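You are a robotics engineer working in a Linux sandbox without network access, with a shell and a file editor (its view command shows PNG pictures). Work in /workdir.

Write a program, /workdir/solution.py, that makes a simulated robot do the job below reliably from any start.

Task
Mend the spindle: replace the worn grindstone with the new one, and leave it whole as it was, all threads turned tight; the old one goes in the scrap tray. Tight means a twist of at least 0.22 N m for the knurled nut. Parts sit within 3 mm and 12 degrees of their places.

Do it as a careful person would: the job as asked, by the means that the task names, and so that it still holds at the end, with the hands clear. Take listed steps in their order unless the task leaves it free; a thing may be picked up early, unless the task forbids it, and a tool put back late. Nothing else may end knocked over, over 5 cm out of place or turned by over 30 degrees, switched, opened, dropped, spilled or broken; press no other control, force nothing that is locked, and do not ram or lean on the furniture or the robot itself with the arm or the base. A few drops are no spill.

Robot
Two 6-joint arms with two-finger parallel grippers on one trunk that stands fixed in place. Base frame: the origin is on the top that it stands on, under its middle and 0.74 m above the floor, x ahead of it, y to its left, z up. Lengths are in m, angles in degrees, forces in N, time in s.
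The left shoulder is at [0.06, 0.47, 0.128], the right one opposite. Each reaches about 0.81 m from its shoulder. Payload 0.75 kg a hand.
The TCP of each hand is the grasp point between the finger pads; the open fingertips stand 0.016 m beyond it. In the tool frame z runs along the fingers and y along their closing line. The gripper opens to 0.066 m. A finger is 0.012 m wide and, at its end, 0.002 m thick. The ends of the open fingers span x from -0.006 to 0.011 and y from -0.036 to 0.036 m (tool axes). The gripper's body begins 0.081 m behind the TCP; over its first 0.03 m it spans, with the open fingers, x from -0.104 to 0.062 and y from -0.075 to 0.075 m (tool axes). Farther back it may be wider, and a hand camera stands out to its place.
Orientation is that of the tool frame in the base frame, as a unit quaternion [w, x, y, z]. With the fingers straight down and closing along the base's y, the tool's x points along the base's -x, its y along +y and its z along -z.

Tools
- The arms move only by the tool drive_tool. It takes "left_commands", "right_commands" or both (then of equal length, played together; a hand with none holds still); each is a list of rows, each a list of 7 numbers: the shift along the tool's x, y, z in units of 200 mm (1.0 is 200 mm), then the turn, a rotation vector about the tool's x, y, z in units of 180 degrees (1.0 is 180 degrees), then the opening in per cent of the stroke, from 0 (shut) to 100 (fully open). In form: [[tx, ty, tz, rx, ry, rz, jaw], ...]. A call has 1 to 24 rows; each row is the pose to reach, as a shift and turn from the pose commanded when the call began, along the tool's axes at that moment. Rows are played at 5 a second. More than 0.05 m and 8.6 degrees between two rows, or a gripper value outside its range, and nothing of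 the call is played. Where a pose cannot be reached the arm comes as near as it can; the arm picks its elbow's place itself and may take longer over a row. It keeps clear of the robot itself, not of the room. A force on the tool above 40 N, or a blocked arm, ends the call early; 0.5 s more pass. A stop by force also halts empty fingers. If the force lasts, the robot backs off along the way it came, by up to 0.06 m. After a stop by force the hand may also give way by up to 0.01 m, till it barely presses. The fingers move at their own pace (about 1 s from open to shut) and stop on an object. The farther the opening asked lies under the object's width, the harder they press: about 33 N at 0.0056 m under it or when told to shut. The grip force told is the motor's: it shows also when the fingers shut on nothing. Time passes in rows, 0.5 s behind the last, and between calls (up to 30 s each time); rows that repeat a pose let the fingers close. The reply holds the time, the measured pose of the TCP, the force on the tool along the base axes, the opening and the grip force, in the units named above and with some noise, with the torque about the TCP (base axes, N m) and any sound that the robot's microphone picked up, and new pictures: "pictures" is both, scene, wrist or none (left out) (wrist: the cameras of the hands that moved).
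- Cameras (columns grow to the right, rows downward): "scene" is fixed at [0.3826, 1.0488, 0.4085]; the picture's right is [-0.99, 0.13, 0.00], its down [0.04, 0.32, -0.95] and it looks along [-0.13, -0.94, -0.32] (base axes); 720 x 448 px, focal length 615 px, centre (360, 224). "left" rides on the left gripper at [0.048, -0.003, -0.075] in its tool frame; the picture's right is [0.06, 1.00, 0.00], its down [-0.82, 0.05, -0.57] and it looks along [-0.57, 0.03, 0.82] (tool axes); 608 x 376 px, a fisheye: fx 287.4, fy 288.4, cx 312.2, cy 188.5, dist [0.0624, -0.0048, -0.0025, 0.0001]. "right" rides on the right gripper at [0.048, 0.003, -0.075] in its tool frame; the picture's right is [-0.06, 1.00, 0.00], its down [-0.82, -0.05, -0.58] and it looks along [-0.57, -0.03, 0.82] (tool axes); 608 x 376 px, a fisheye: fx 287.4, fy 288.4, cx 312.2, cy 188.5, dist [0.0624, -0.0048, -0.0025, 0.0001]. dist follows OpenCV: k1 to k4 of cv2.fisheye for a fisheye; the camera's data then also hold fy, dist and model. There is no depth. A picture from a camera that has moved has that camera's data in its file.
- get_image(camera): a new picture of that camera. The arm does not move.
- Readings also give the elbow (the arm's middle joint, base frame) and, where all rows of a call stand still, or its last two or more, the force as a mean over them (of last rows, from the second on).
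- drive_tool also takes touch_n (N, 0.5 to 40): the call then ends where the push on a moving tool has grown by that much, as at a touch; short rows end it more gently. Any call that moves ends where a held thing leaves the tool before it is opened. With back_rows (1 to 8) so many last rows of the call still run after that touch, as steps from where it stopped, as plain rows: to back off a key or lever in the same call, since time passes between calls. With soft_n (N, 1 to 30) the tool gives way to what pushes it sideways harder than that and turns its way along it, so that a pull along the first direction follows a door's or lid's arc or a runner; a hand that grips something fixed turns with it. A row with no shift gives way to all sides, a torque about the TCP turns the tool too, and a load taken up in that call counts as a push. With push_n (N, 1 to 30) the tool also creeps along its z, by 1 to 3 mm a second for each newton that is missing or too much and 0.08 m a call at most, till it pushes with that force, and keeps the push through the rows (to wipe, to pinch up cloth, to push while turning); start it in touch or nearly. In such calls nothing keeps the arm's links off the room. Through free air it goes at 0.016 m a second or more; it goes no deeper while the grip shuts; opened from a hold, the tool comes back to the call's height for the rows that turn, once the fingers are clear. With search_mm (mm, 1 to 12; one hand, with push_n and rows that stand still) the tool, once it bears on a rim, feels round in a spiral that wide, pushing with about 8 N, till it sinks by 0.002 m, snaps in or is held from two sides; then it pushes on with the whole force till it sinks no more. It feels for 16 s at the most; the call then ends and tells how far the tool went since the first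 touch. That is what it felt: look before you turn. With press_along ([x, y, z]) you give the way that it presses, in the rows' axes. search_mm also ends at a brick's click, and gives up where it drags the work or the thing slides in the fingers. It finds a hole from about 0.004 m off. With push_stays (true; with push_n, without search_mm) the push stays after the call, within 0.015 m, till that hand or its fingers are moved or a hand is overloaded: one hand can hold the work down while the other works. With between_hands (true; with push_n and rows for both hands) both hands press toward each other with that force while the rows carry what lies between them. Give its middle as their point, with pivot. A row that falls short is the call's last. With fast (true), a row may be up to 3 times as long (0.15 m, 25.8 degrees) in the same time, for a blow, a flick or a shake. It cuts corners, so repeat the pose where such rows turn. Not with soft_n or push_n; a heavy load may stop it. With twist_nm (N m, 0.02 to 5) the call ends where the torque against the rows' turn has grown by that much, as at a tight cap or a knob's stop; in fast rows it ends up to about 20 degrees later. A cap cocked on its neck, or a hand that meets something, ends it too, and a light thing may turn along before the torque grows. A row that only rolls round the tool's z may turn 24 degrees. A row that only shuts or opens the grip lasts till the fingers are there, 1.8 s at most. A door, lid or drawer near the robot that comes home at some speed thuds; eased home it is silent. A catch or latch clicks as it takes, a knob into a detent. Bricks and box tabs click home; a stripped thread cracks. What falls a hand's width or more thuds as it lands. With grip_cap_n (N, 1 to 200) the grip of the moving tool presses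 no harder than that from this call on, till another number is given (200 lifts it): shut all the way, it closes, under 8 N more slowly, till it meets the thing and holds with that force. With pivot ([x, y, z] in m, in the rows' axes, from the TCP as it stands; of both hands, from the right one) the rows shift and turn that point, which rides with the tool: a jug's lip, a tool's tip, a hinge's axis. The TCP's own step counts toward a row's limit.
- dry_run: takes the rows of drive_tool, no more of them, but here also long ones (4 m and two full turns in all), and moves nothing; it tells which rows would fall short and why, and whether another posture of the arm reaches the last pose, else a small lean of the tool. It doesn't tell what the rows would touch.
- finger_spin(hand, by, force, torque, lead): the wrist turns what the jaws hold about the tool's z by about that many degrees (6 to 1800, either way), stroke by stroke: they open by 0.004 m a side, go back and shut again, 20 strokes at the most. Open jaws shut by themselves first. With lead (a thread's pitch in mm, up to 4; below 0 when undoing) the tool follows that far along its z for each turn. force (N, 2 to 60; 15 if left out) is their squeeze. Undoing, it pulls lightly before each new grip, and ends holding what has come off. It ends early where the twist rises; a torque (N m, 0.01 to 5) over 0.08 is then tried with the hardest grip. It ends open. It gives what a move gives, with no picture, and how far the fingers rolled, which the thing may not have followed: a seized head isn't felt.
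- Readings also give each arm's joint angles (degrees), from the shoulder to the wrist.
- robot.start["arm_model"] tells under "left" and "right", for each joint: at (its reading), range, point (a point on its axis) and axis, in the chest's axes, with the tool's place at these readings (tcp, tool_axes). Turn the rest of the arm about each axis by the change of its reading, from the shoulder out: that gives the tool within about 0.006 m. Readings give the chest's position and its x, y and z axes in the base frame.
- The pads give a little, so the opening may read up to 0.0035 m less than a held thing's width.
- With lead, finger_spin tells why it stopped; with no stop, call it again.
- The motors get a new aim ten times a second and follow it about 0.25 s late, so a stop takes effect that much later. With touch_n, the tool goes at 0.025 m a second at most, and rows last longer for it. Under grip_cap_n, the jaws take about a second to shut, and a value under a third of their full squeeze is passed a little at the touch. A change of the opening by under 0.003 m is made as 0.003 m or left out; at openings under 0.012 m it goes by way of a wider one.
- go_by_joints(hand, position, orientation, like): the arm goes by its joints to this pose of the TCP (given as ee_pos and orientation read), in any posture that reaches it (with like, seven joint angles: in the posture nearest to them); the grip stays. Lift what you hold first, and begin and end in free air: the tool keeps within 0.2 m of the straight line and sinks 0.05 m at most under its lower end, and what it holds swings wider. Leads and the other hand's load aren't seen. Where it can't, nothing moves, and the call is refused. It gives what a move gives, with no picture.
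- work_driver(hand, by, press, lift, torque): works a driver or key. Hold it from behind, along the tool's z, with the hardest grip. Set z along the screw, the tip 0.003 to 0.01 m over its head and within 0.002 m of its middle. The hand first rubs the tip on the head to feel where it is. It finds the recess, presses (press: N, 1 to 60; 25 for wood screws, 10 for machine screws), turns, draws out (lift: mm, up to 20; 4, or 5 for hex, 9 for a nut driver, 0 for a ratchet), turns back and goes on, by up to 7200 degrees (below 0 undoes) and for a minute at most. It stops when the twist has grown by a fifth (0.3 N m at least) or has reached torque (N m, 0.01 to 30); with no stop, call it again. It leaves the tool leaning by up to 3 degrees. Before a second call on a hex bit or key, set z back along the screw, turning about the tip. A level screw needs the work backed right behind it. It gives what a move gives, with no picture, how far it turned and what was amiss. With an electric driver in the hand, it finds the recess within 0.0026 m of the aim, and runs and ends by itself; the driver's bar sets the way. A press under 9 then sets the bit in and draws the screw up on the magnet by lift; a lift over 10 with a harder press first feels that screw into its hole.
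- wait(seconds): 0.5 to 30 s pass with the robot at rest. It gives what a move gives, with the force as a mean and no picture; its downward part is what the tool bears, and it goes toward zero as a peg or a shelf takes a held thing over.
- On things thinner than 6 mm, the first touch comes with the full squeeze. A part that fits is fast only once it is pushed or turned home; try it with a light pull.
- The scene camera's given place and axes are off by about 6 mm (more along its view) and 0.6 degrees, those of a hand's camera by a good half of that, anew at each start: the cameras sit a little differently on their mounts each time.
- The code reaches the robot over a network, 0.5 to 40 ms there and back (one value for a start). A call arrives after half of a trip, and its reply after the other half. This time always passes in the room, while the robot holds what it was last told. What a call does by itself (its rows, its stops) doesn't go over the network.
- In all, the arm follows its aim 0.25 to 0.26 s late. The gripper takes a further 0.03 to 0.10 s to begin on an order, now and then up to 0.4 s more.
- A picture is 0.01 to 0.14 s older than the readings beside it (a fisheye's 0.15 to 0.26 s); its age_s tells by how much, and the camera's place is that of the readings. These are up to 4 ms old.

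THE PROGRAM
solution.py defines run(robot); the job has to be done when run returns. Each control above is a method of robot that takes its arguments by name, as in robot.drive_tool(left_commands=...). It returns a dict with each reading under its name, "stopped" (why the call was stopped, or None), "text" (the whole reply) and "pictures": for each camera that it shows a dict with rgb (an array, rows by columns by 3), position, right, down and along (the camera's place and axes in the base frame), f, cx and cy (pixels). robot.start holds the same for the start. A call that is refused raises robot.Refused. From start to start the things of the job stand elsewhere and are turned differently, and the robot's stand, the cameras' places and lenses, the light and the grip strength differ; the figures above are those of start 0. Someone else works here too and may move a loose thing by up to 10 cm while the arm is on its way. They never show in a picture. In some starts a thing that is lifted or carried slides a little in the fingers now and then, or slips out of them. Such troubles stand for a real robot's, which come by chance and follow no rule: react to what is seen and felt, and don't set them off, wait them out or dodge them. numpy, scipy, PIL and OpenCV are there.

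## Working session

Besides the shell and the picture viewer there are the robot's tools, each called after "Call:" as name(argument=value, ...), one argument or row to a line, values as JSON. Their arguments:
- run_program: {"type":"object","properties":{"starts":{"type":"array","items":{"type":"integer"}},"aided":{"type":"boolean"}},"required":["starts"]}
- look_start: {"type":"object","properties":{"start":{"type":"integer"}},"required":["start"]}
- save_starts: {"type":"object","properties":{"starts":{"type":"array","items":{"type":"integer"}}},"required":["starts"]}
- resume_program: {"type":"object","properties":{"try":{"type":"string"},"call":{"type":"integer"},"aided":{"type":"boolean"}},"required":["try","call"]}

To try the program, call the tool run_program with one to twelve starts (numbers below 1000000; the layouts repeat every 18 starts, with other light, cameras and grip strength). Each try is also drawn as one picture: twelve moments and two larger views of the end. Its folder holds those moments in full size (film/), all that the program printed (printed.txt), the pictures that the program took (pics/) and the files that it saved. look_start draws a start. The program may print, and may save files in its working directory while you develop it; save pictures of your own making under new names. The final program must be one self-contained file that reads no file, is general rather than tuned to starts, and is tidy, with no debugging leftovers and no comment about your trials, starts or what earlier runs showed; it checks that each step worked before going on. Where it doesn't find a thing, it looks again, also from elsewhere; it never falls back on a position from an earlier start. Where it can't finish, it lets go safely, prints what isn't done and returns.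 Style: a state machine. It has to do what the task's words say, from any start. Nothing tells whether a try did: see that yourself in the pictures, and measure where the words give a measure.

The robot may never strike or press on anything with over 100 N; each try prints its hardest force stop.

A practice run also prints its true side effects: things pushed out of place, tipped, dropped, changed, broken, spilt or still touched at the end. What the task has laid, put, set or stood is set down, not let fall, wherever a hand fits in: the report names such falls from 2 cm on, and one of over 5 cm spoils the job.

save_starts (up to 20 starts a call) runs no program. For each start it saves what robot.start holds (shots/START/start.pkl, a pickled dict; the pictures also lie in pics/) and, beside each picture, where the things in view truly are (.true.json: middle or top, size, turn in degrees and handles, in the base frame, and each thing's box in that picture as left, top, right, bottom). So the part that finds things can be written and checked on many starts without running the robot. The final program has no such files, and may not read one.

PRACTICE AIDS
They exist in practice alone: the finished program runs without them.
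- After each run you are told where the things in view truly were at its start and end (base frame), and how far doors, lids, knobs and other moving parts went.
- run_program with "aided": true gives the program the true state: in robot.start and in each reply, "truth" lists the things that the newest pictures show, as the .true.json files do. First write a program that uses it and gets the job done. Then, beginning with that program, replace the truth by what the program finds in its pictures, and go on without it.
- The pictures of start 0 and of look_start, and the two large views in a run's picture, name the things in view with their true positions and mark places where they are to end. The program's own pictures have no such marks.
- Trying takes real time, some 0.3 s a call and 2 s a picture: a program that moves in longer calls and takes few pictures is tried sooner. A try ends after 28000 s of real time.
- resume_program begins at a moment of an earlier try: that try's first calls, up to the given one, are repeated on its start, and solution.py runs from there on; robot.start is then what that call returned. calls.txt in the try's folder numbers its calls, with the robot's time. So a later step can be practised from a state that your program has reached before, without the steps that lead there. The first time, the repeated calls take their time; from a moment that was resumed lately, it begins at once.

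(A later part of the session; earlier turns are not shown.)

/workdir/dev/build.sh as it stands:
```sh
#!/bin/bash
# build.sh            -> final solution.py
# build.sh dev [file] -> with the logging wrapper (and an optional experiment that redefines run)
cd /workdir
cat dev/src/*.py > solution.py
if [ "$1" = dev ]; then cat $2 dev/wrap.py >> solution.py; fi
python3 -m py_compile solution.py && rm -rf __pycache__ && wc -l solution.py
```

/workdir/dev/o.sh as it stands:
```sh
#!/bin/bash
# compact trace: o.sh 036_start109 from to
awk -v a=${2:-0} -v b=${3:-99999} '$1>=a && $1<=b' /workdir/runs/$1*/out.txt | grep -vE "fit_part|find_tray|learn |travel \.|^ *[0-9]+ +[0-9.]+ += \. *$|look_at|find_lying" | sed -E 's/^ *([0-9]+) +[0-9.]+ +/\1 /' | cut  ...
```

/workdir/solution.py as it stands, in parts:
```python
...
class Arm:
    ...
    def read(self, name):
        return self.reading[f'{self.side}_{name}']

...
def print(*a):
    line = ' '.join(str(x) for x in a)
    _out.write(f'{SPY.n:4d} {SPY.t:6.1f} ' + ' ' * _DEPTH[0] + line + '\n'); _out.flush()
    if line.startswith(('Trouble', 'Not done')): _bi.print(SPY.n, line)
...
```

Call:
run_program(
  starts=[246,247,248,249,250,251,252,253,254,255,256,257],
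  aided=true,
)

```text
start 246: the program ran to its end; ended at 694 s after 565 calls; force stops 0; side effects: none; picture: runs/050_start246/film.png
truly, at the start (base frame, m): new grindstone middle [0.115, 0.068, 0.013], turned -106.0 degrees; clamp flange middle [0.247, 0.177, 0.093], turned -135.0 degrees; wheel guard middle [0.248, 0.177, 0.08], turned -135.0 degrees; worn grindstone middle [0.247, 0.177, 0.074], turned -135.0 degrees; scrap tray top [0.453, 0.396, 0.004], turned -135.0 degrees; scrap tray middle [0.453, 0.396, 0.011], turned -135.0 degrees; leaflet middle [0.46, 0.069, 0.133], turned -116.0 degrees
truly, at the end (base frame, m): new grindstone middle [0.247, 0.177, 0.074], turned -163.0 degrees; clamp flange middle [0.247, 0.177, 0.093], turned 24.0 degrees; wheel guard middle [0.248, 0.177, 0.08], turned -136.0 degrees; worn grindstone middle [0.454, 0.396, 0.017], turned -69.0 degrees; scrap tray top [0.453, 0.396, 0.004], turned -135.0 degrees; scrap tray middle [0.453, 0.396, 0.011], turned -135.0 degrees; leaflet middle [0.46, 0.069, 0.133], turned -116.0 degrees
441 Trouble while trying to tighten the nut: the nut took only 0.27 N m
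483 Trouble while trying to fit the guard: the left arm did not get there: stopped in row 5 (left hand): the held thing left the tool; the commanded pose is now the measured one
511 Trouble while trying to fit the guard: injected force stop
calls 565 t 694.1 real 1127 from 20:50:27 cpu 58

start 247: the program ran to its end; ended at 817 s after 699 calls; force stops 0; side effects: none; picture: runs/050_start247/film.png
truly, at the start (base frame, m): new grindstone middle [0.198, 0.14, 0.013], turned 20.0 degrees; clamp flange middle [0.177, -0.035, 0.093], turned 135.0 degrees; wheel guard middle [0.177, -0.036, 0.08], turned 135.0 degrees; worn grindstone middle [0.177, -0.035, 0.074], turned 135.0 degrees; scrap tray top [0.396, -0.24, 0.004], turned 135.0 degrees; scrap tray middle [0.396, -0.24, 0.011], turned 135.0 degrees; leaflet middle [-0.107, -0.167, 0.133], turned 139.0 degrees
truly, at the end (base frame, m): new grindstone middle [0.177, -0.035, 0.074], turned 160.0 degrees; clamp flange middle [0.177, -0.035, 0.093], turned 25.0 degrees; knurled nut middle [0.177, -0.035, 0.107], turned -140.0 degrees; wheel guard middle [0.177, -0.036, 0.08], turned 136.0 degrees; worn grindstone middle [0.397, -0.238, 0.017], turned 165.0 degrees; scrap tray top [0.396, -0.24, 0.004], turned 135.0 degrees; scrap tray middle [0.396, -0.24, 0.011], turned 135.0 degrees
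349 Trouble while trying to fit the new stone: injected force stop
587 Trouble while trying to tighten the nut: the nut took only 0.29 N m
calls 699 t 816.7 real 1212 from 20:51:25 cpu 52

start 248: the program ran to its end; ended at 669 s after 568 calls; force stops 0; side effects: none; picture: runs/050_start248/film.png
truly, at the start (base frame, m): new grindstone middle [0.108, -0.063, 0.013], turned -173.0 degrees; clamp flange middle [0.247, 0.177, 0.093], turned -135.0 degrees; wheel guard middle [0.248, 0.177, 0.08], turned -135.0 degrees; worn grindstone middle [0.247, 0.177, 0.074], turned -135.0 degrees; scrap tray top [0.453, 0.396, 0.004], turned -135.0 degrees; scrap tray middle [0.453, 0.396, 0.011], turned -135.0 degrees
truly, at the end (base frame, m): new grindstone middle [0.247, 0.176, 0.074], turned 179.0 degrees; clamp flange middle [0.247, 0.176, 0.093], turned -135.0 degrees; wheel guard middle [0.248, 0.177, 0.08], turned -138.0 degrees; worn grindstone middle [0.453, 0.393, 0.017], turned -85.0 degrees; scrap tray top [0.453, 0.396, 0.004], turned -135.0 degrees; scrap tray middle [0.453, 0.396, 0.011], turned -135.0 degrees
351 Trouble while trying to fit the flange: injected force stop
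calls 568 t 669.3 real 1079 from 20:50:27 cpu 52

start 249: the program ran to its end; ended at 864 s after 613 calls; force stops 0; side effects: none; picture: runs/050_start249/film.png
truly, at the start (base frame, m): new grindstone middle [0.091, 0.278, 0.013], turned -117.0 degrees; clamp flange middle [0.15, 0.1, 0.093], turned 90.0 degrees; wheel guard middle [0.15, 0.1, 0.08], turned 90.0 degrees; worn grindstone middle [0.15, 0.1, 0.074], turned 90.0 degrees; scrap tray top [0.16, -0.2, 0.004], turned 90.0 degrees; scrap tray middle [0.16, -0.2, 0.011], turned 90.0 degrees
truly, at the end (base frame, m): new grindstone middle [0.15, 0.1, 0.074], turned -107.0 degrees; clamp flange middle [0.15, 0.1, 0.093], turned 94.0 degrees; wheel guard middle [0.15, 0.1, 0.08], turned 89.0 degrees; worn grindstone middle [0.155, -0.198, 0.017], turned -108.0 degrees; scrap tray top [0.16, -0.2, 0.004], turned 90.0 degrees; scrap tray middle [0.16, -0.2, 0.011], turned 90.0 degrees
370 Trouble while trying to fit the flange: injected force stop
calls 613 t 863.7 real 1270 from 20:51:22 cpu 50

start 250: the program ran to its end; ended at 748 s after 605 calls; force stops 0; side effects: none; picture: runs/050_start250/film.png
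truly, at the start (base frame, m): new grindstone middle [0.069, 0.082, 0.013], turned 17.0 degrees; clamp flange middle [0.247, 0.177, 0.093], turned -135.0 degrees; knurled nut middle [0.247, 0.177, 0.107], turned -135.0 degrees; wheel guard middle [0.248, 0.177, 0.08], turned -135.0 degrees; worn grindstone middle [0.247, 0.177, 0.074], turned -135.0 degrees; scrap tray top [0.453, 0.396, 0.004], turned -135.0 degrees; scrap tray middle [0.453, 0.396, 0.011], turned -135.0 degrees; leaflet middle [0.453, 0.085, 0.133], turned -128.0 degrees
truly, at the end (base frame, m): new grindstone middle [0.248, 0.177, 0.074], turned 17.0 degrees; clamp flange middle [0.248, 0.177, 0.093], turned -145.0 degrees; wheel guard middle [0.248, 0.177, 0.08], turned -136.0 degrees; worn grindstone middle [0.456, 0.395, 0.017], turned -95.0 degrees; scrap tray top [0.453, 0.396, 0.004], turned -135.0 degrees; scrap tray middle [0.453, 0.396, 0.011], turned -135.0 degrees; leaflet middle [0.453, 0.085, 0.133], turned -128.0 degrees
196 Trouble while trying to unscrew the nut: injected force stop
calls 605 t 747.6 real 1183 from 20:50:27 cpu 65

start 251: the program ran to its end; ended at 779 s after 630 calls; force stops 0; side effects: none; picture: runs/050_start251/film.png
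truly, at the start (base frame, m): new grindstone middle [0.073, 0.101, 0.013], turned -167.0 degrees; clamp flange middle [0.248, -0.106, 0.093], turned 135.0 degrees; wheel guard middle [0.247, -0.106, 0.08], turned 135.0 degrees; worn grindstone middle [0.248, -0.106, 0.074], turned 135.0 degrees; scrap tray top [0.481, -0.301, 0.004], turned 127.0 degrees; scrap tray middle [0.481, -0.301, 0.011], turned 127.0 degrees; leaflet middle [0.174, -0.282, 0.133], turned 149.0 degrees
truly, at the end (base frame, m): new grindstone middle [0.247, -0.106, 0.074], turned -6.0 degrees; clamp flange middle [0.247, -0.106, 0.093], turned 172.0 degrees; wheel guard middle [0.247, -0.106, 0.08], turned 135.0 degrees; worn grindstone middle [0.484, -0.298, 0.017], turned -4.0 degrees; scrap tray top [0.482, -0.3, 0.004], turned 127.0 degrees; leaflet middle [0.174, -0.282, 0.133], turned 149.0 degrees; scrap tray middle [0.482, -0.3, 0.011], turned 127.0 degrees
420 Trouble while trying to start the nut on its thread: injected force stop
531 Trouble while trying to tighten the nut: the nut took only 0.27 N m
calls 630 t 779.0 real 1178 from 20:50:52 cpu 58

start 252: the program ran to its end; ended at 638 s after 529 calls; force stops 0; side effects: none; picture: runs/050_start252/film.png
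truly, at the start (base frame, m): new grindstone middle [0.165, 0.057, 0.013], turned 56.0 degrees; clamp flange middle [0.247, 0.177, 0.093], turned -135.0 degrees; wheel guard middle [0.248, 0.177, 0.08], turned -135.0 degrees; worn grindstone middle [0.247, 0.177, 0.074], turned -135.0 degrees; scrap tray top [0.453, 0.396, 0.004], turned -135.0 degrees; scrap tray middle [0.453, 0.396, 0.011], turned -135.0 degrees
truly, at the end (base frame, m): new grindstone middle [0.247, 0.177, 0.074], turned 6.0 degrees; clamp flange middle [0.247, 0.176, 0.093], turned -164.0 degrees; wheel guard middle [0.248, 0.177, 0.08], turned -136.0 degrees; worn grindstone middle [0.454, 0.398, 0.017], turned -95.0 degrees; scrap tray top [0.453, 0.396, 0.004], turned -135.0 degrees; scrap tray middle [0.453, 0.396, 0.011], turned -135.0 degrees
348 Trouble while trying to start the nut on its thread: injected force stop
calls 529 t 637.7 real 1019 from 20:51:25 cpu 48

start 253: the program ran to its end; ended at 667 s after 572 calls; force stops 0; side effects: none; picture: runs/050_start253/film.png
truly, at the start (base frame, m): new grindstone middle [0.23, 0.049, 0.013], turned -135.0 degrees; clamp flange middle [0.177, 0.177, 0.093], turned -135.0 degrees; knurled nut middle [0.177, 0.177, 0.107], turned -135.0 degrees; wheel guard middle [0.177, 0.177, 0.08], turned -135.0 degrees; worn grindstone middle [0.177, 0.177, 0.074], turned -135.0 degrees; scrap tray top [0.382, 0.396, 0.004], turned -135.0 degrees; scrap tray middle [0.382, 0.396, 0.011], turned -135.0 degrees; leaflet middle [0.289, -0.129, 0.133], turned -140.0 degrees
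truly, at the end (base frame, m): new grindstone middle [0.177, 0.176, 0.074], turned -45.0 degrees; clamp flange middle [0.177, 0.177, 0.093], turned 155.0 degrees; knurled nut middle [0.177, 0.177, 0.107], turned -27.0 degrees; wheel guard middle [0.177, 0.177, 0.08], turned -140.0 degrees; worn grindstone middle [0.384, 0.399, 0.017], turned -75.0 degrees; scrap tray top [0.382, 0.396, 0.004], turned -135.0 degrees; scrap tray middle [0.382, 0.396, 0.011], turned -135.0 degrees; leaflet middle [0.289, -0.129, 0.133], turned -140.0 degrees
68 Trouble while trying to unscrew the nut: the fingers have not closed on the nut
452 Trouble while trying to tighten the nut: the nut took only 0.28 N m
471 Trouble while trying to tighten the nut: the nut took only 0.35 N m
513 Trouble while trying to fit the guard: injected force stop
calls 572 t 667.2 real 1102 from 20:50:27 cpu 49

start 254: the program ran to its end; ended at 583 s after 499 calls; force stops 0; side effects: none; picture: runs/050_start254/film.png
truly, at the start (base frame, m): new grindstone middle [0.192, 0.027, 0.013], turned 18.0 degrees; clamp flange middle [0.247, 0.177, 0.093], turned -135.0 degrees; knurled nut middle [0.247, 0.177, 0.107], turned -135.0 degrees; wheel guard middle [0.248, 0.177, 0.08], turned -135.0 degrees; worn grindstone middle [0.247, 0.177, 0.074], turned -135.0 degrees; scrap tray top [0.453, 0.396, 0.004], turned -135.0 degrees; scrap tray middle [0.453, 0.396, 0.011], turned -135.0 degrees
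truly, at the end (base frame, m): new grindstone middle [0.248, 0.177, 0.074], turned -32.0 degrees; clamp flange middle [0.248, 0.176, 0.093], turned 155.0 degrees; knurled nut middle [0.247, 0.177, 0.107], turned 1.0 degrees; wheel guard middle [0.248, 0.177, 0.08], turned -135.0 degrees; worn grindstone middle [0.453, 0.394, 0.017], turned -85.0 degrees; scrap tray top [0.453, 0.396, 0.004], turned -135.0 degrees; scrap tray middle [0.453, 0.396, 0.011], turned -135.0 degrees
calls 499 t 582.7 real 925 from 20:50:52 cpu 30

start 255: the program ran to its end; ended at 940 s after 704 calls; force stops 0; side effects: none; picture: runs/050_start255/film.png
truly, at the start (base frame, m): new grindstone middle [0.183, 0.276, 0.013], turned -14.0 degrees; clamp flange middle [0.15, 0.0, 0.093], turned 90.0 degrees; wheel guard middle [0.15, 0.0, 0.08], turned 90.0 degrees; worn grindstone middle [0.15, 0.0, 0.074], turned 90.0 degrees; scrap tray top [0.16, -0.3, 0.004], turned 90.0 degrees; scrap tray middle [0.16, -0.3, 0.011], turned 90.0 degrees
truly, at the end (base frame, m): new grindstone middle [0.15, 0.0, 0.074], turned 16.0 degrees; clamp flange middle [0.15, -0.001, 0.093], turned 89.0 degrees; wheel guard middle [0.15, 0.0, 0.08], turned 92.0 degrees; worn grindstone middle [0.157, -0.298, 0.017], turned 46.0 degrees; scrap tray top [0.16, -0.3, 0.004], turned 90.0 degrees; scrap tray middle [0.16, -0.3, 0.011], turned 90.0 degrees
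244 Trouble while trying to take off the flange: injected force stop
599 Trouble while trying to tighten the nut: the nut took only 0.24 N m
calls 704 t 939.6 real 1383 from 20:50:54 cpu 60

start 256: the program ran to its end; ended at 873 s after 646 calls; force stops 0; side effects: none; picture: runs/050_start256/film.png
truly, at the start (base frame, m): new grindstone middle [0.169, 0.275, 0.013], turned -93.0 degrees; clamp flange middle [0.15, 0.1, 0.093], turned 90.0 degrees; wheel guard middle [0.15, 0.1, 0.08], turned 90.0 degrees; worn grindstone middle [0.15, 0.1, 0.074], turned 90.0 degrees; scrap tray top [0.16, -0.2, 0.004], turned 90.0 degrees; scrap tray middle [0.16, -0.2, 0.011], turned 90.0 degrees
truly, at the end (base frame, m): new grindstone middle [0.15, 0.1, 0.074], turned -133.0 degrees; wheel guard middle [0.15, 0.1, 0.08], turned 93.0 degrees; worn grindstone middle [0.158, -0.205, 0.017], turned -20.0 degrees; scrap tray top [0.16, -0.199, 0.004], turned 90.0 degrees; scrap tray middle [0.16, -0.199, 0.011], turned 90.0 degrees
437 Trouble while trying to start the nut on its thread: injected force stop
calls 646 t 873.5 real 1294 from 20:50:49 cpu 51

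start 257: the program ran to its end; ended at 661 s after 578 calls; force stops 0; side effects: none; picture: runs/050_start257/film.png
truly, at the start (base frame, m): new grindstone middle [0.115, 0.082, 0.013], turned 161.0 degrees; clamp flange middle [0.247, 0.177, 0.093], turned -135.0 degrees; wheel guard middle [0.248, 0.177, 0.08], turned -135.0 degrees; worn grindstone middle [0.247, 0.177, 0.074], turned -135.0 degrees; scrap tray top [0.453, 0.396, 0.004], turned -135.0 degrees; scrap tray middle [0.453, 0.396, 0.011], turned -135.0 degrees
truly, at the end (base frame, m): new grindstone middle [0.248, 0.177, 0.074], turned 162.0 degrees; clamp flange middle [0.248, 0.176, 0.093], turned -126.0 degrees; wheel guard middle [0.248, 0.177, 0.08], turned -139.0 degrees; worn grindstone middle [0.454, 0.394, 0.017], turned -95.0 degrees; scrap tray top [0.453, 0.396, 0.004], turned -135.0 degrees; scrap tray middle [0.453, 0.396, 0.011], turned -135.0 degrees
348 Trouble while trying to fit the flange: injected force stop
calls 578 t 661.0 real 1039 from 20:51:16 cpu 53
```

```bash
cd /workdir; for s in runs/050*; do echo -n "${s: -3} "; grep -A2 "INJECT shift" $s/out.txt | grep -vE "INJECT" | sed -E 's/^ *([0-9]+) +[0-9.]+ +/\1 /' | cut -c1-60 | tr '\n' '|'; echo " snap:$(grep -c 'heard: snap' $s/out.txt) wring: $(grep -h wring $s/out.txt | awk '{print $NF}' | tr '\n' ' ')"; done; dev/o.sh 050_start250 194 235 130 | grep -vE "settle|lower"
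```

```text
246 283 stray_red . . guard = 0.003754 (247.8,449.5,0.9) err(9.8|283 seek guard| snap:1 wring: 0.2697 0.4316 
247 387 stray_red . . guard = 0.006004 (279.7,-182.7,0.2) err(77|387 seek guard| snap:1 wring: 0.286 0.3981 
248 379 stray_red . . guard = 0.005408 (274.7,283.6,0.8) err(59.|379 seek guard| snap:1 wring: 0.421 
249 397 stray_red . . guard = 0.004304 (244.4,127.9,0.6) err(-55|397 seek guard| snap:1 wring: 0.4053 
250 252 stray_red . . guard = 0.003923 (74.3,258.5,2.2) err(-55.|252 seek guard| snap:1 wring: 0.3862 
251 302 stray_red . . guard = 0.005367 (508.6,-198.6,1.7) err(98|302 seek guard| snap:1 wring: 0.2707 0.4218 
252 282 stray_red . . guard = 0.001337 (228.4,339.2,-0.4) err(94|282 seek guard| snap:1 wring: 0.398 
253 61 stray_red . . guard = 0.005278 (307.5,273.2,3.7) err(-47.|61 seek guard| snap:1 wring: 0.2782 0.3518 0.4163 
254 275 stray_red . . guard = 0.0005773 (171.3,303.7,0.2) err(-7|276 fit_part . flange (480.3,240.9,4.2)@0 . = ((480.6,240.9,| snap:1 wring: 0.4205 
255 308 stray_red . . guard = 0.0003062 (272.6,2.5,0.5) err(-44.|309 fit_part . worn stone (264.7,-130.5,4.5)@0 . = ((265.9,-| snap:1 wring: 0.2373 0.4459 
256 408 stray_red . . guard = 0.006682 (398.5,203.6,1.2) err(83.|408 seek guard| snap:1 wring: 0.4162 
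257 280 stray_red . . guard = 0.002718 (434.4,289.6,5.4) err(9.4|280 seek guard| snap:1 wring: 0.3902 
194 take nut table
194 = left 
194 park left spindle
194 choose_spot left spindle = (360.0,280.0,0.0)@60 
196 INJECT force
196 Trouble while trying to unscrew the nut: injected force stop
196 recover 
197 nut_off 
197 seek guard
200 check_hold left nut = . hold (0.6,0.5,21.5) w 0.032 tip 9.5 err(2.6,4.4,8.2) tilt 10 yaw -96.0
200 examine guard (131.4,319.7,69.1)
202 check_hold left nut = . hold (-0.0,0.4,21.2) w 0.032 tip 20.6 err(4.9,6.9,10.7) tilt 20 yaw -134.0
204 check_hold left nut = . hold (0.3,0.2,20.6) w 0.032 tip 9.5 err(9.7,2.8,7.2) tilt 10 yaw -146.0
204 put guard (139.6,320.4,2.2)@0 = None tilt 0 to -48 mid (139.6,320.4,69.7) true (130.0,316.0,68.0) tilt 0
204 = True 
204 take nut table
204 = left 
204 park left spindle
204 choose_spot left spindle = (200.0,60.0,0.0)@-10 
206 check_hold left nut = . hold (0.6,0.3,20.8) w 0.032 tip 0.3 err(10.0,1.2,1.8) tilt 1 yaw -146.0
206 set_down left (200.0,60.0,0.0)@-10
215 put nut (200.3,58.6,1.0)@-10 = None tilt 0 to 123 mid (200.3,58.6,8.0) true (190.0,57.0,7.0) tilt 0
217 let_go left table = None 
217 flange_off 
217 take flange table
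217 choose_grip flange table = (left, 0.036, (259.3,181.1,109.0) y-60/l-0) 
217 take_hold left flange (259.3,181.1,109.0) y-60/l-0 0.036
220 stray_red . . guard = 3.555e-05 (139.6,320.4,2.2) err(9.6,4.4,2.2) tilt 0 yaw -85.0
221 track . flange = True (257.8,181.5,88.1) err(10.8,4.5,2.1) tilt 0 yaw -135.0
228 track . flange = True (257.3,180.5,87.3) err(10.3,3.5,1.3) tilt 0 yaw -135.0
234 check_hold left flange = . hold (2.3,0.2,22.9) w 0.0256 tip 0.0 err(9.7,3.1,2.1) tilt 0 yaw -135.0
234 = True w 0.0256 hold (2.3,0.2,22.9)
235 = left 
235 park left spindle
235 choose_spot left spindle = (320.0,300.0,0.0)@-30 
```

```bash
cd /workdir; dev/build.sh; awk 'length>100' solution.py; python3 - <<'E'
import ast,re,collections
src=open('/workdir/solution.py').read(); t=ast.parse(src)
loads=collections.Counter()
for n in ast.walk(t):
    if isinstance(n,ast.Name) and isinstance(n.ctx,ast.Load): loads[n.id]+=1
    if isinstance(n,ast.Attribute) and isinstance(n.ctx,ast.Load): loads[n.attr]+=1
for n in ast.walk(t):
    if isinstance(n,(ast.FunctionDef,ast.ClassDef)) and not loads[n.name]: print('unused def',n.name)
    if isinstance(n,ast.Attribute) and isinstance(n.ctx,ast.Store) and not loads[n.attr]: print('unused attr',n.attr)
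    if isinstance(n,ast.Name) and isinstance(n.ctx,ast.Store) and not loads[n.id] and n.id!='_': print('unused name',n.id)
    if isinstance(n,ast.FunctionDef):
        used={m.id for m in ast.walk(n) if isinstance(m,ast.Name) and isinstance(m.ctx,ast.Load)}
        st={m.id for m in ast.walk(n) if isinstance(m,ast.Name) and isinstance(m.ctx,ast.Store)}|{a.arg for a in n.args.args}
        for x in st-used-{'_','self'}: print('unused local',n.name,x)
E
grep -nE "open\(|truth|pickle|start [0-9]|TODO|debug|trial" solution.py; grep -n "#" solution.py | grep -v -- "-----" | sed -E 's/^([0-9]+):.*# /\1 /' | tr '\n' '|' | cut -c1-4000
```

```text
2150 solution.py
unused def __init__
unused def __init__
unused def __init__
unused def __init__
unused def __init__
unused def survey
unused def gauge
unused def guard_off
unused def nut_off
unused def flange_off
unused def worn_out
unused def new_in
unused def flange_on
unused def nut_on
unused def nut_down
unused def nut_tight
unused def guard_on
unused def check
unused name GUARD_OFF
unused name NUT_OFF
unused name FLANGE_OFF
unused name WORN_OUT
unused name NEW_IN
unused name FLANGE_ON
266:    """Strength of colour changes across edges (axes: edge point, trial, colour)."""
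162 a plain lens in the fisheye's terms|241 An outline is an array of edge points: position, direction of the edge, and contrast|242 (1 where the thing is known to be darker than what lies around it, else 0).|351 beyond the TCP|352 along the tool's x|355 of the hand|356 up to this tilt a part counts as upright|361 the stone lies on it|363 half the angle of its open side|372 radius, bottom and top of its cylinders, from the foot up|373 radius and height of the circles that show from above,|374 of those that show only on the near side,|375 and of those that show from other sides|376 colour of its top, and the radius and height at which it shows|377 what tells its tiers from the table however it lies|378 how far the fingertips go below its top|379 of the fingers, before they shut on it|380 height of its foot on the spindle|381 at which it may come to rest after a fall|382 from a smaller tilt it falls back on its foot|383 the least score of its rings in a photo|384 or 'table', 'hand', 'tray', 'lost'|386 the guard is open toward its -y|387 its whole pose, where it does not stand upright|388 the pose in which it, or the worn stone, sat on the spindle|389 and the pose of the hand that held it there|390 how often it was set down for a new grip|391 the grips with which taking it has failed|867 the most that a plain row may turn|868 farther toward the middle, the arm would meet the trunk|869 short of the stretched arm, and of the hand meeting the shoulder|870 N m: more twist than friction alone gives|871 lost motion where a joint reverses|891 where each joint's aim stands within its play|893 the part in the hand|894 and its pose in the tool frame|1145 the step in which heights of ways are tried|1146 the gap that is kept on the way|1147 of a carried part's foot over the spindle|1157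 where the wedge is highest, along y|1233 on bare table|1235 the trunk and the arms' bases|1371 how far above its seat the nut leaves the thread|1372 N m as read: what is enough, and what is aimed for|1373 the hardest press on the guard, N|1374 so often a state may fail|1375 so often a part may be taken up within one step|1377 left TCP, yaw and lean|1378 in the tool frame|1379 a point, and five about it|1412 a fit may break down|1417 the arm that is nearer to the spindle|1418 the arms whose joint offsets have been learnt|1419 (arm, photo) of the survey|1420 in the fixed camera|1421 the yaws between which the hand turns the nut|1423 the most that the seated nut has taken|1451 it may be what the arm has met|1589 each try meets other knurls|1723 its drawings are like the parts, the tray like the nut|1934 it is to be looked at anew|
```

```bash
cd /workdir; cp solution.py dev/final_v1.py; md5sum solution.py
```

```text
ae6177e371f0b1dfc6c716647060da8f  solution.py
```

Call:
run_program(
  starts=[1008,1009,1010,1011,1012,1013,1014,1015,1016,1017,1018,1019],
)

```text
start 1008: the program ran to its end; ended at 788 s after 662 calls; force stops 0; side effects: none; picture: runs/051_start1008/film.png
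truly, at the start (base frame, m): new grindstone middle [0.165, 0.057, 0.013], turned 56.0 degrees; clamp flange middle [0.247, 0.177, 0.093], turned -135.0 degrees; knurled nut middle [0.247, 0.177, 0.107], turned -135.0 degrees; wheel guard middle [0.248, 0.177, 0.08], turned -135.0 degrees; worn grindstone middle [0.247, 0.177, 0.074], turned -135.0 degrees; scrap tray top [0.453, 0.396, 0.004], turned -135.0 degrees; scrap tray middle [0.453, 0.396, 0.011], turned -135.0 degrees
truly, at the end (base frame, m): new grindstone middle [0.248, 0.177, 0.074], turned 6.0 degrees; clamp flange middle [0.247, 0.176, 0.093], turned 94.0 degrees; wheel guard middle [0.248, 0.177, 0.08], turned -136.0 degrees; worn grindstone middle [0.453, 0.394, 0.017], turned -91.0 degrees; scrap tray top [0.453, 0.396, 0.004], turned -135.0 degrees; scrap tray middle [0.453, 0.396, 0.011], turned -135.0 degrees
Trouble while trying to fit the flange: the left arm did not get there: stopped in row 7 (left hand): the held thing left the tool; the commanded pose is now the measured one

start 1009: the program ran to its end; ended at 587 s after 521 calls; force stops 0; side effects: none; picture: runs/051_start1009/film.png
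truly, at the start (base frame, m): new grindstone middle [0.23, 0.049, 0.013], turned -135.0 degrees; clamp flange middle [0.177, 0.177, 0.093], turned -135.0 degrees; wheel guard middle [0.177, 0.177, 0.08], turned -135.0 degrees; worn grindstone middle [0.177, 0.177, 0.074], turned -135.0 degrees; scrap tray top [0.382, 0.396, 0.004], turned -135.0 degrees; scrap tray middle [0.382, 0.396, 0.011], turned -135.0 degrees; leaflet middle [0.289, -0.129, 0.133], turned -140.0 degrees
truly, at the end (base frame, m): new grindstone middle [0.177, 0.177, 0.074], turned -36.0 degrees; clamp flange middle [0.177, 0.177, 0.093], turned 144.0 degrees; wheel guard middle [0.177, 0.177, 0.08], turned -134.0 degrees; worn grindstone middle [0.383, 0.397, 0.017], turned -75.0 degrees; scrap tray top [0.382, 0.396, 0.004], turned -135.0 degrees; scrap tray middle [0.382, 0.396, 0.011], turned -135.0 degrees; leaflet middle [0.289, -0.129, 0.133], turned -140.0 degrees
Trouble while trying to tighten the nut: the nut took only 0.31 N m

start 1010: the program ran to its end; ended at 579 s after 514 calls; force stops 0; side effects: none; picture: runs/051_start1010/film.png
truly, at the start (base frame, m): new grindstone middle [0.192, 0.027, 0.013], turned 18.0 degrees; clamp flange middle [0.247, 0.177, 0.093], turned -135.0 degrees; knurled nut middle [0.247, 0.177, 0.107], turned -135.0 degrees; wheel guard middle [0.248, 0.177, 0.08], turned -135.0 degrees; worn grindstone middle [0.247, 0.177, 0.074], turned -135.0 degrees; scrap tray top [0.453, 0.396, 0.004], turned -135.0 degrees; scrap tray middle [0.453, 0.396, 0.011], turned -135.0 degrees
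truly, at the end (base frame, m): new grindstone middle [0.248, 0.177, 0.074], turned -63.0 degrees; clamp flange middle [0.248, 0.177, 0.093], turned -135.0 degrees; knurled nut middle [0.247, 0.177, 0.107], turned 0.0 degrees; wheel guard middle [0.248, 0.177, 0.08], turned -135.0 degrees; worn grindstone middle [0.454, 0.397, 0.017], turned -85.0 degrees; scrap tray top [0.453, 0.396, 0.004], turned -135.0 degrees; scrap tray middle [0.453, 0.396, 0.011], turned -135.0 degrees

start 1011: the program ran to its end; ended at 861 s after 675 calls; force stops 0; side effects: none; picture: runs/051_start1011/film.png
truly, at the start (base frame, m): new grindstone middle [0.183, 0.276, 0.013], turned -14.0 degrees; clamp flange middle [0.15, 0.0, 0.093], turned 90.0 degrees; wheel guard middle [0.15, 0.0, 0.08], turned 90.0 degrees; worn grindstone middle [0.15, 0.0, 0.074], turned 90.0 degrees; scrap tray top [0.16, -0.3, 0.004], turned 90.0 degrees; scrap tray middle [0.16, -0.3, 0.011], turned 90.0 degrees
truly, at the end (base frame, m): new grindstone middle [0.15, 0.0, 0.074], turned -34.0 degrees; clamp flange middle [0.15, 0.0, 0.093], turned 91.0 degrees; wheel guard middle [0.15, 0.0, 0.08], turned 93.0 degrees; worn grindstone middle [0.156, -0.298, 0.017], turned -120.0 degrees; scrap tray top [0.16, -0.299, 0.004], turned 90.0 degrees; scrap tray middle [0.16, -0.299, 0.011], turned 90.0 degrees
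Trouble while trying to tighten the nut: the nut took only 0.34 N m
Trouble while trying to tighten the nut: the nut took only 0.38 N m

start 1012: the program ran to its end; ended at 799 s after 599 calls; force stops 0; side effects: none; picture: runs/051_start1012/film.png
truly, at the start (base frame, m): new grindstone middle [0.169, 0.275, 0.013], turned -93.0 degrees; clamp flange middle [0.15, 0.1, 0.093], turned 90.0 degrees; wheel guard middle [0.15, 0.1, 0.08], turned 90.0 degrees; worn grindstone middle [0.15, 0.1, 0.074], turned 90.0 degrees; scrap tray top [0.16, -0.2, 0.004], turned 90.0 degrees; scrap tray middle [0.16, -0.2, 0.011], turned 90.0 degrees
truly, at the end (base frame, m): new grindstone middle [0.15, 0.1, 0.074], turned -134.0 degrees; clamp flange middle [0.15, 0.1, 0.093], turned 101.0 degrees; wheel guard middle [0.15, 0.1, 0.08], turned 93.0 degrees; worn grindstone middle [0.159, -0.2, 0.017], turned -20.0 degrees; scrap tray top [0.161, -0.199, 0.004], turned 90.0 degrees; scrap tray middle [0.161, -0.199, 0.011], turned 90.0 degrees
Trouble while trying to tighten the nut: the nut took only 0.37 N m

start 1013: the program ran to its end; ended at 594 s after 521 calls; force stops 0; side effects: none; picture: runs/051_start1013/film.png
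truly, at the start (base frame, m): new grindstone middle [0.115, 0.082, 0.013], turned 161.0 degrees; clamp flange middle [0.247, 0.177, 0.093], turned -135.0 degrees; wheel guard middle [0.248, 0.177, 0.08], turned -135.0 degrees; worn grindstone middle [0.247, 0.177, 0.074], turned -135.0 degrees; scrap tray top [0.453, 0.396, 0.004], turned -135.0 degrees; scrap tray middle [0.453, 0.396, 0.011], turned -135.0 degrees
truly, at the end (base frame, m): new grindstone middle [0.247, 0.176, 0.074], turned 102.0 degrees; clamp flange middle [0.248, 0.176, 0.093], turned -136.0 degrees; wheel guard middle [0.248, 0.177, 0.08], turned -135.0 degrees; worn grindstone middle [0.454, 0.395, 0.017], turned -95.0 degrees; scrap tray top [0.453, 0.396, 0.004], turned -135.0 degrees; scrap tray middle [0.453, 0.396, 0.011], turned -135.0 degrees

start 1014: the program ran to its end; ended at 208 s after 105 calls; force stops 0; side effects: none; picture: runs/051_start1014/film.png
truly, at the start (base frame, m): new grindstone middle [0.189, 0.289, 0.013], turned 136.0 degrees; clamp flange middle [0.15, 0.1, 0.093], turned 90.0 degrees; wheel guard middle [0.15, 0.1, 0.08], turned 90.0 degrees; worn grindstone middle [0.15, 0.1, 0.074], turned 90.0 degrees; scrap tray top [0.16, -0.2, 0.004], turned 90.0 degrees; scrap tray middle [0.16, -0.2, 0.011], turned 90.0 degrees
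truly, at the end (base frame, m): new grindstone middle [0.189, 0.289, 0.013], turned 136.0 degrees; clamp flange middle [0.15, 0.1, 0.093], turned 90.0 degrees; knurled nut middle [0.15, 0.1, 0.107], turned 90.0 degrees; wheel guard middle [0.047, 0.169, 0.037], turned 153.0 degrees; worn grindstone middle [0.15, 0.1, 0.074], turned 90.0 degrees; scrap tray top [0.16, -0.2, 0.004], turned 90.0 degrees; scrap tray middle [0.16, -0.2, 0.011], turned 90.0 degrees
Trouble while trying to take off the guard: the left arm did not get there: stopped in row 8 (left hand): the held thing left the tool; the commanded pose is now the measured one
Trouble while trying to take off the guard: no pose within reach is clear of the things around
Trouble while trying to take off the guard: no pose within reach is clear of the things around
Trouble while trying to take off the guard: no pose within reach is clear of the things around
Trouble while trying to take off the guard: no pose within reach is clear of the things around
Trouble while trying to take off the guard: no pose within reach is clear of the things around
Not done: take off the guard; unscrew the nut; take off the flange; put the worn stone in the scrap tray; fit the new stone; fit the flange; start the nut on its thread; run the nut down; tighten the nut; fit the guard; check that all is in place

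start 1015: the program ran to its end; ended at 601 s after 512 calls; force stops 0; side effects: none; picture: runs/051_start1015/film.png
truly, at the start (base frame, m): new grindstone middle [0.112, 0.027, 0.013], turned -164.0 degrees; wheel guard middle [0.248, 0.177, 0.08], turned -135.0 degrees; worn grindstone middle [0.247, 0.177, 0.074], turned -135.0 degrees; scrap tray top [0.453, 0.396, 0.004], turned -135.0 degrees; scrap tray middle [0.453, 0.396, 0.011], turned -135.0 degrees; leaflet middle [0.377, 0.01, 0.133], turned -139.0 degrees
truly, at the end (base frame, m): new grindstone middle [0.247, 0.177, 0.074], turned 116.0 degrees; wheel guard middle [0.248, 0.177, 0.08], turned -134.0 degrees; worn grindstone middle [0.456, 0.398, 0.017], turned -85.0 degrees; scrap tray top [0.453, 0.396, 0.004], turned -135.0 degrees; scrap tray middle [0.453, 0.396, 0.011], turned -135.0 degrees
Trouble while trying to unscrew the nut: the left arm did not get there: stopped in row 16 (left hand): the held thing left the tool; the commanded pose is now the measured one

start 1016: the program ran to its end; ended at 587 s after 524 calls; force stops 0; side effects: none; picture: runs/051_start1016/film.png
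truly, at the start (base frame, m): new grindstone middle [0.092, 0.074, 0.013], turned -5.0 degrees; clamp flange middle [0.247, 0.177, 0.093], turned -135.0 degrees; wheel guard middle [0.248, 0.177, 0.08], turned -135.0 degrees; worn grindstone middle [0.247, 0.177, 0.074], turned -135.0 degrees; scrap tray top [0.453, 0.396, 0.004], turned -135.0 degrees; scrap tray middle [0.453, 0.396, 0.011], turned -135.0 degrees
truly, at the end (base frame, m): new grindstone middle [0.247, 0.177, 0.074], turned -45.0 degrees; clamp flange middle [0.248, 0.176, 0.093], turned -135.0 degrees; wheel guard middle [0.248, 0.177, 0.08], turned -135.0 degrees; worn grindstone middle [0.453, 0.402, 0.017], turned -85.0 degrees; scrap tray top [0.453, 0.396, 0.004], turned -135.0 degrees; scrap tray middle [0.453, 0.396, 0.011], turned -135.0 degrees

start 1017: the program ran to its end; ended at 898 s after 699 calls; force stops 0; side effects: none; picture: runs/051_start1017/film.png
truly, at the start (base frame, m): new grindstone middle [0.239, 0.307, 0.013], turned 34.0 degrees; clamp flange middle [0.15, 0.1, 0.093], turned 90.0 degrees; wheel guard middle [0.15, 0.1, 0.08], turned 90.0 degrees; worn grindstone middle [0.15, 0.1, 0.074], turned 90.0 degrees; scrap tray top [0.16, -0.2, 0.004], turned 90.0 degrees; scrap tray middle [0.16, -0.2, 0.011], turned 90.0 degrees
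truly, at the end (base frame, m): new grindstone middle [0.15, 0.1, 0.074], turned 54.0 degrees; clamp flange middle [0.15, 0.099, 0.093], turned 88.0 degrees; wheel guard middle [0.15, 0.1, 0.08], turned 89.0 degrees; worn grindstone middle [0.159, -0.201, 0.017], turned -43.0 degrees; scrap tray top [0.16, -0.2, 0.004], turned 90.0 degrees; scrap tray middle [0.16, -0.2, 0.011], turned 90.0 degrees
Trouble while trying to put the worn stone in the scrap tray: the left arm did not get there: stopped in row 7 (left hand): the held thing left the tool; the commanded pose is now the measured one
Trouble while trying to put the worn stone in the scrap tray: the left arm did not get there: stopped in row 7 (left hand): the held thing left the tool; the commanded pose is now the measured one
Trouble while trying to fit the guard: the left arm did not get there: stopped in row 6 (left hand): the held thing left the tool; the commanded pose is now the measured one

start 1018: the program ran to its end; ended at 624 s after 547 calls; force stops 0; side effects: none; picture: runs/051_start1018/film.png
truly, at the start (base frame, m): new grindstone middle [0.133, 0.004, 0.013], turned 78.0 degrees; clamp flange middle [0.247, 0.177, 0.093], turned -135.0 degrees; wheel guard middle [0.248, 0.177, 0.08], turned -135.0 degrees; worn grindstone middle [0.247, 0.177, 0.074], turned -135.0 degrees; scrap tray top [0.453, 0.396, 0.004], turned -135.0 degrees; scrap tray middle [0.453, 0.396, 0.011], turned -135.0 degrees
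truly, at the end (base frame, m): new grindstone middle [0.247, 0.176, 0.074], turned 29.0 degrees; wheel guard middle [0.248, 0.177, 0.08], turned -135.0 degrees; worn grindstone middle [0.454, 0.398, 0.017], turned -89.0 degrees; scrap tray top [0.453, 0.396, 0.004], turned -135.0 degrees; scrap tray middle [0.453, 0.396, 0.011], turned -135.0 degrees
Trouble while trying to put the worn stone in the scrap tray: the left arm did not get there: stopped in row 7 (left hand): the held thing left the tool; the commanded pose is now the measured one

start 1019: the program ran to its end; ended at 884 s after 741 calls; force stops 0; side effects: none; picture: runs/051_start1019/film.png
truly, at the start (base frame, m): new grindstone middle [0.029, -0.114, 0.013], turned -49.0 degrees; clamp flange middle [0.177, 0.106, 0.093], turned -135.0 degrees; wheel guard middle [0.177, 0.106, 0.08], turned -135.0 degrees; worn grindstone middle [0.177, 0.106, 0.074], turned -135.0 degrees; scrap tray top [0.382, 0.325, 0.004], turned -135.0 degrees; scrap tray middle [0.382, 0.325, 0.011], turned -135.0 degrees; leaflet middle [0.435, 0.031, 0.133], turned -138.0 degrees
truly, at the end (base frame, m): new grindstone middle [0.177, 0.106, 0.074], turned 16.0 degrees; clamp flange middle [0.177, 0.106, 0.093], turned -136.0 degrees; wheel guard middle [0.177, 0.106, 0.08], turned -142.0 degrees; worn grindstone middle [0.388, 0.329, 0.017], turned -115.0 degrees; scrap tray top [0.382, 0.325, 0.004], turned -135.0 degrees; scrap tray middle [0.382, 0.325, 0.011], turned -135.0 degrees
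```

```bash
cd /workdir; ls runs/051_start1014 runs/051_start1014/pics | head -70 | tr '\n' ' '; sed -n 45,75p runs/051_start1014/calls.txt | cut -c1-150
```

```text
runs/051_start1014: calls.txt film film.png pics printed.txt solution.py  runs/051_start1014/pics: 000_left.json 000_left.png 000_right.json 000_right.png 000_scene.json 000_scene.png 003_left.json 003_left.png 005_left.json 005_left.png 008_left.json 008_left.png 010_left.json 010_left.png 012_left.json 012_left.png 016_right.json 016_right.png 018_right.json 018_right.png 021_right.json 021_right.png 023_right.json 023_right.png 025_right.json 025_right.png 028_right.json 028_right.png 032_left.json 032_left.png 034_left.json 034_left.png 037_left.json 037_left.png 051_left.json 051_left.png 060_left.json 060_left.png 066_left.json 066_left.png 068_left.json 068_left.png 071_left.json 071_left.png 073_left.json 073_left.png 076_left.json 076_left.png 079_left.json 079_left.png 081_left.json 081_left.png 084_left.json 084_left.png 087_left.json 087_left.png 089_left.json 089_left.png 092_left.json 092_left.png 094_left.json 45 66.7 s drive_tool
46 67.4 s drive_tool
47 68.2 s drive_tool
48 68.9 s drive_tool
49 69.6 s drive_tool
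50 71.0 s drive_tool
51 71.0 s get_image
52 73.6 s drive_tool
53 74.5 s drive_tool
54 76.3 s drive_tool
55 78.0 s drive_tool
56 78.0 s get_image
57 80.1 s drive_tool
58 80.1 s get_image
59 84.7 s drive_tool
60 84.7 s get_image
61 87.6 s drive_tool
62 87.6 s get_image
63 90.3 s drive_tool
64 90.4 s get_image
65 96.0 s drive_tool
66 96.1 s get_image
67 100.1 s drive_tool
68 100.1 s get_image
69 107.8 s drive_tool
70 107.8 s get_image
71 114.1 s drive_tool
72 114.1 s get_image
73 115.5 s drive_tool
74 115.5 s get_image
75 123.5 s drive_tool
```

View /workdir/runs/051_start1014/film.png

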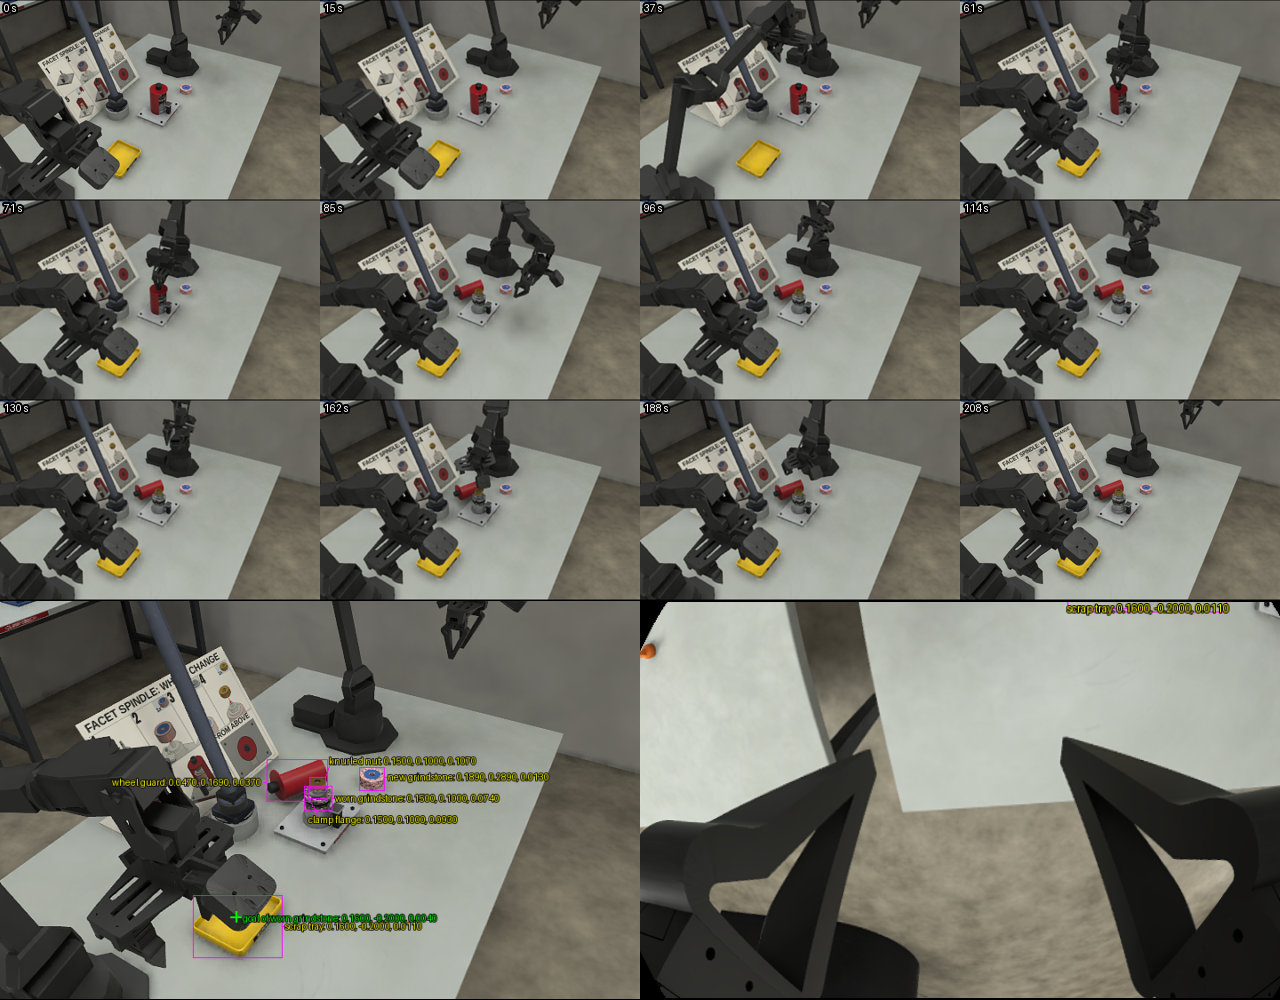

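```bash
cd /workdir; ls dev
```

```text
ba.py
base0.py
build.sh
cam.py
e1.py
e10.py
e11.py
e12.py
e13.py
e14.py
e15.py
e2.py
e3.py
e4.py
e5.py
e6.py
e7.py
e8.py
e9.py
ed.py
final_v1.py
fingers.py
g.pkl
kin.py
lib.py
lying.py
mont.py
o.sh
replay.py
resume.sh
scan.py
shots.py
slips.py
src
src_before_049
src_v1
src_v2
src_v3
src_v3b
surv.py
t1.py
t2.py
t_11.py
t_137.py
t_137b.py
t_137c.py
t_219.py
t_axis.py
t_cal.py
t_fric.py
t_fric2.py
t_gap.py
t_hold.py
t_leaf.py
t_leaf2.py
t_lying.py
t_moved.py
t_new.py
t_nopose.py
t_parts.py
t_plan.py
t_right.py
t_ring.py
t_slide.py
t_someone.py
t_start.py
t_stray.py
t_wide.py
t_wring.py
t_yaw.py
tags.py
tumbled.pkl
wrap.py
x1.py
x10.py
x2.py
x3.py
x4.py
x5.py
x6.py
x7.py
x8.py
x9.py
```

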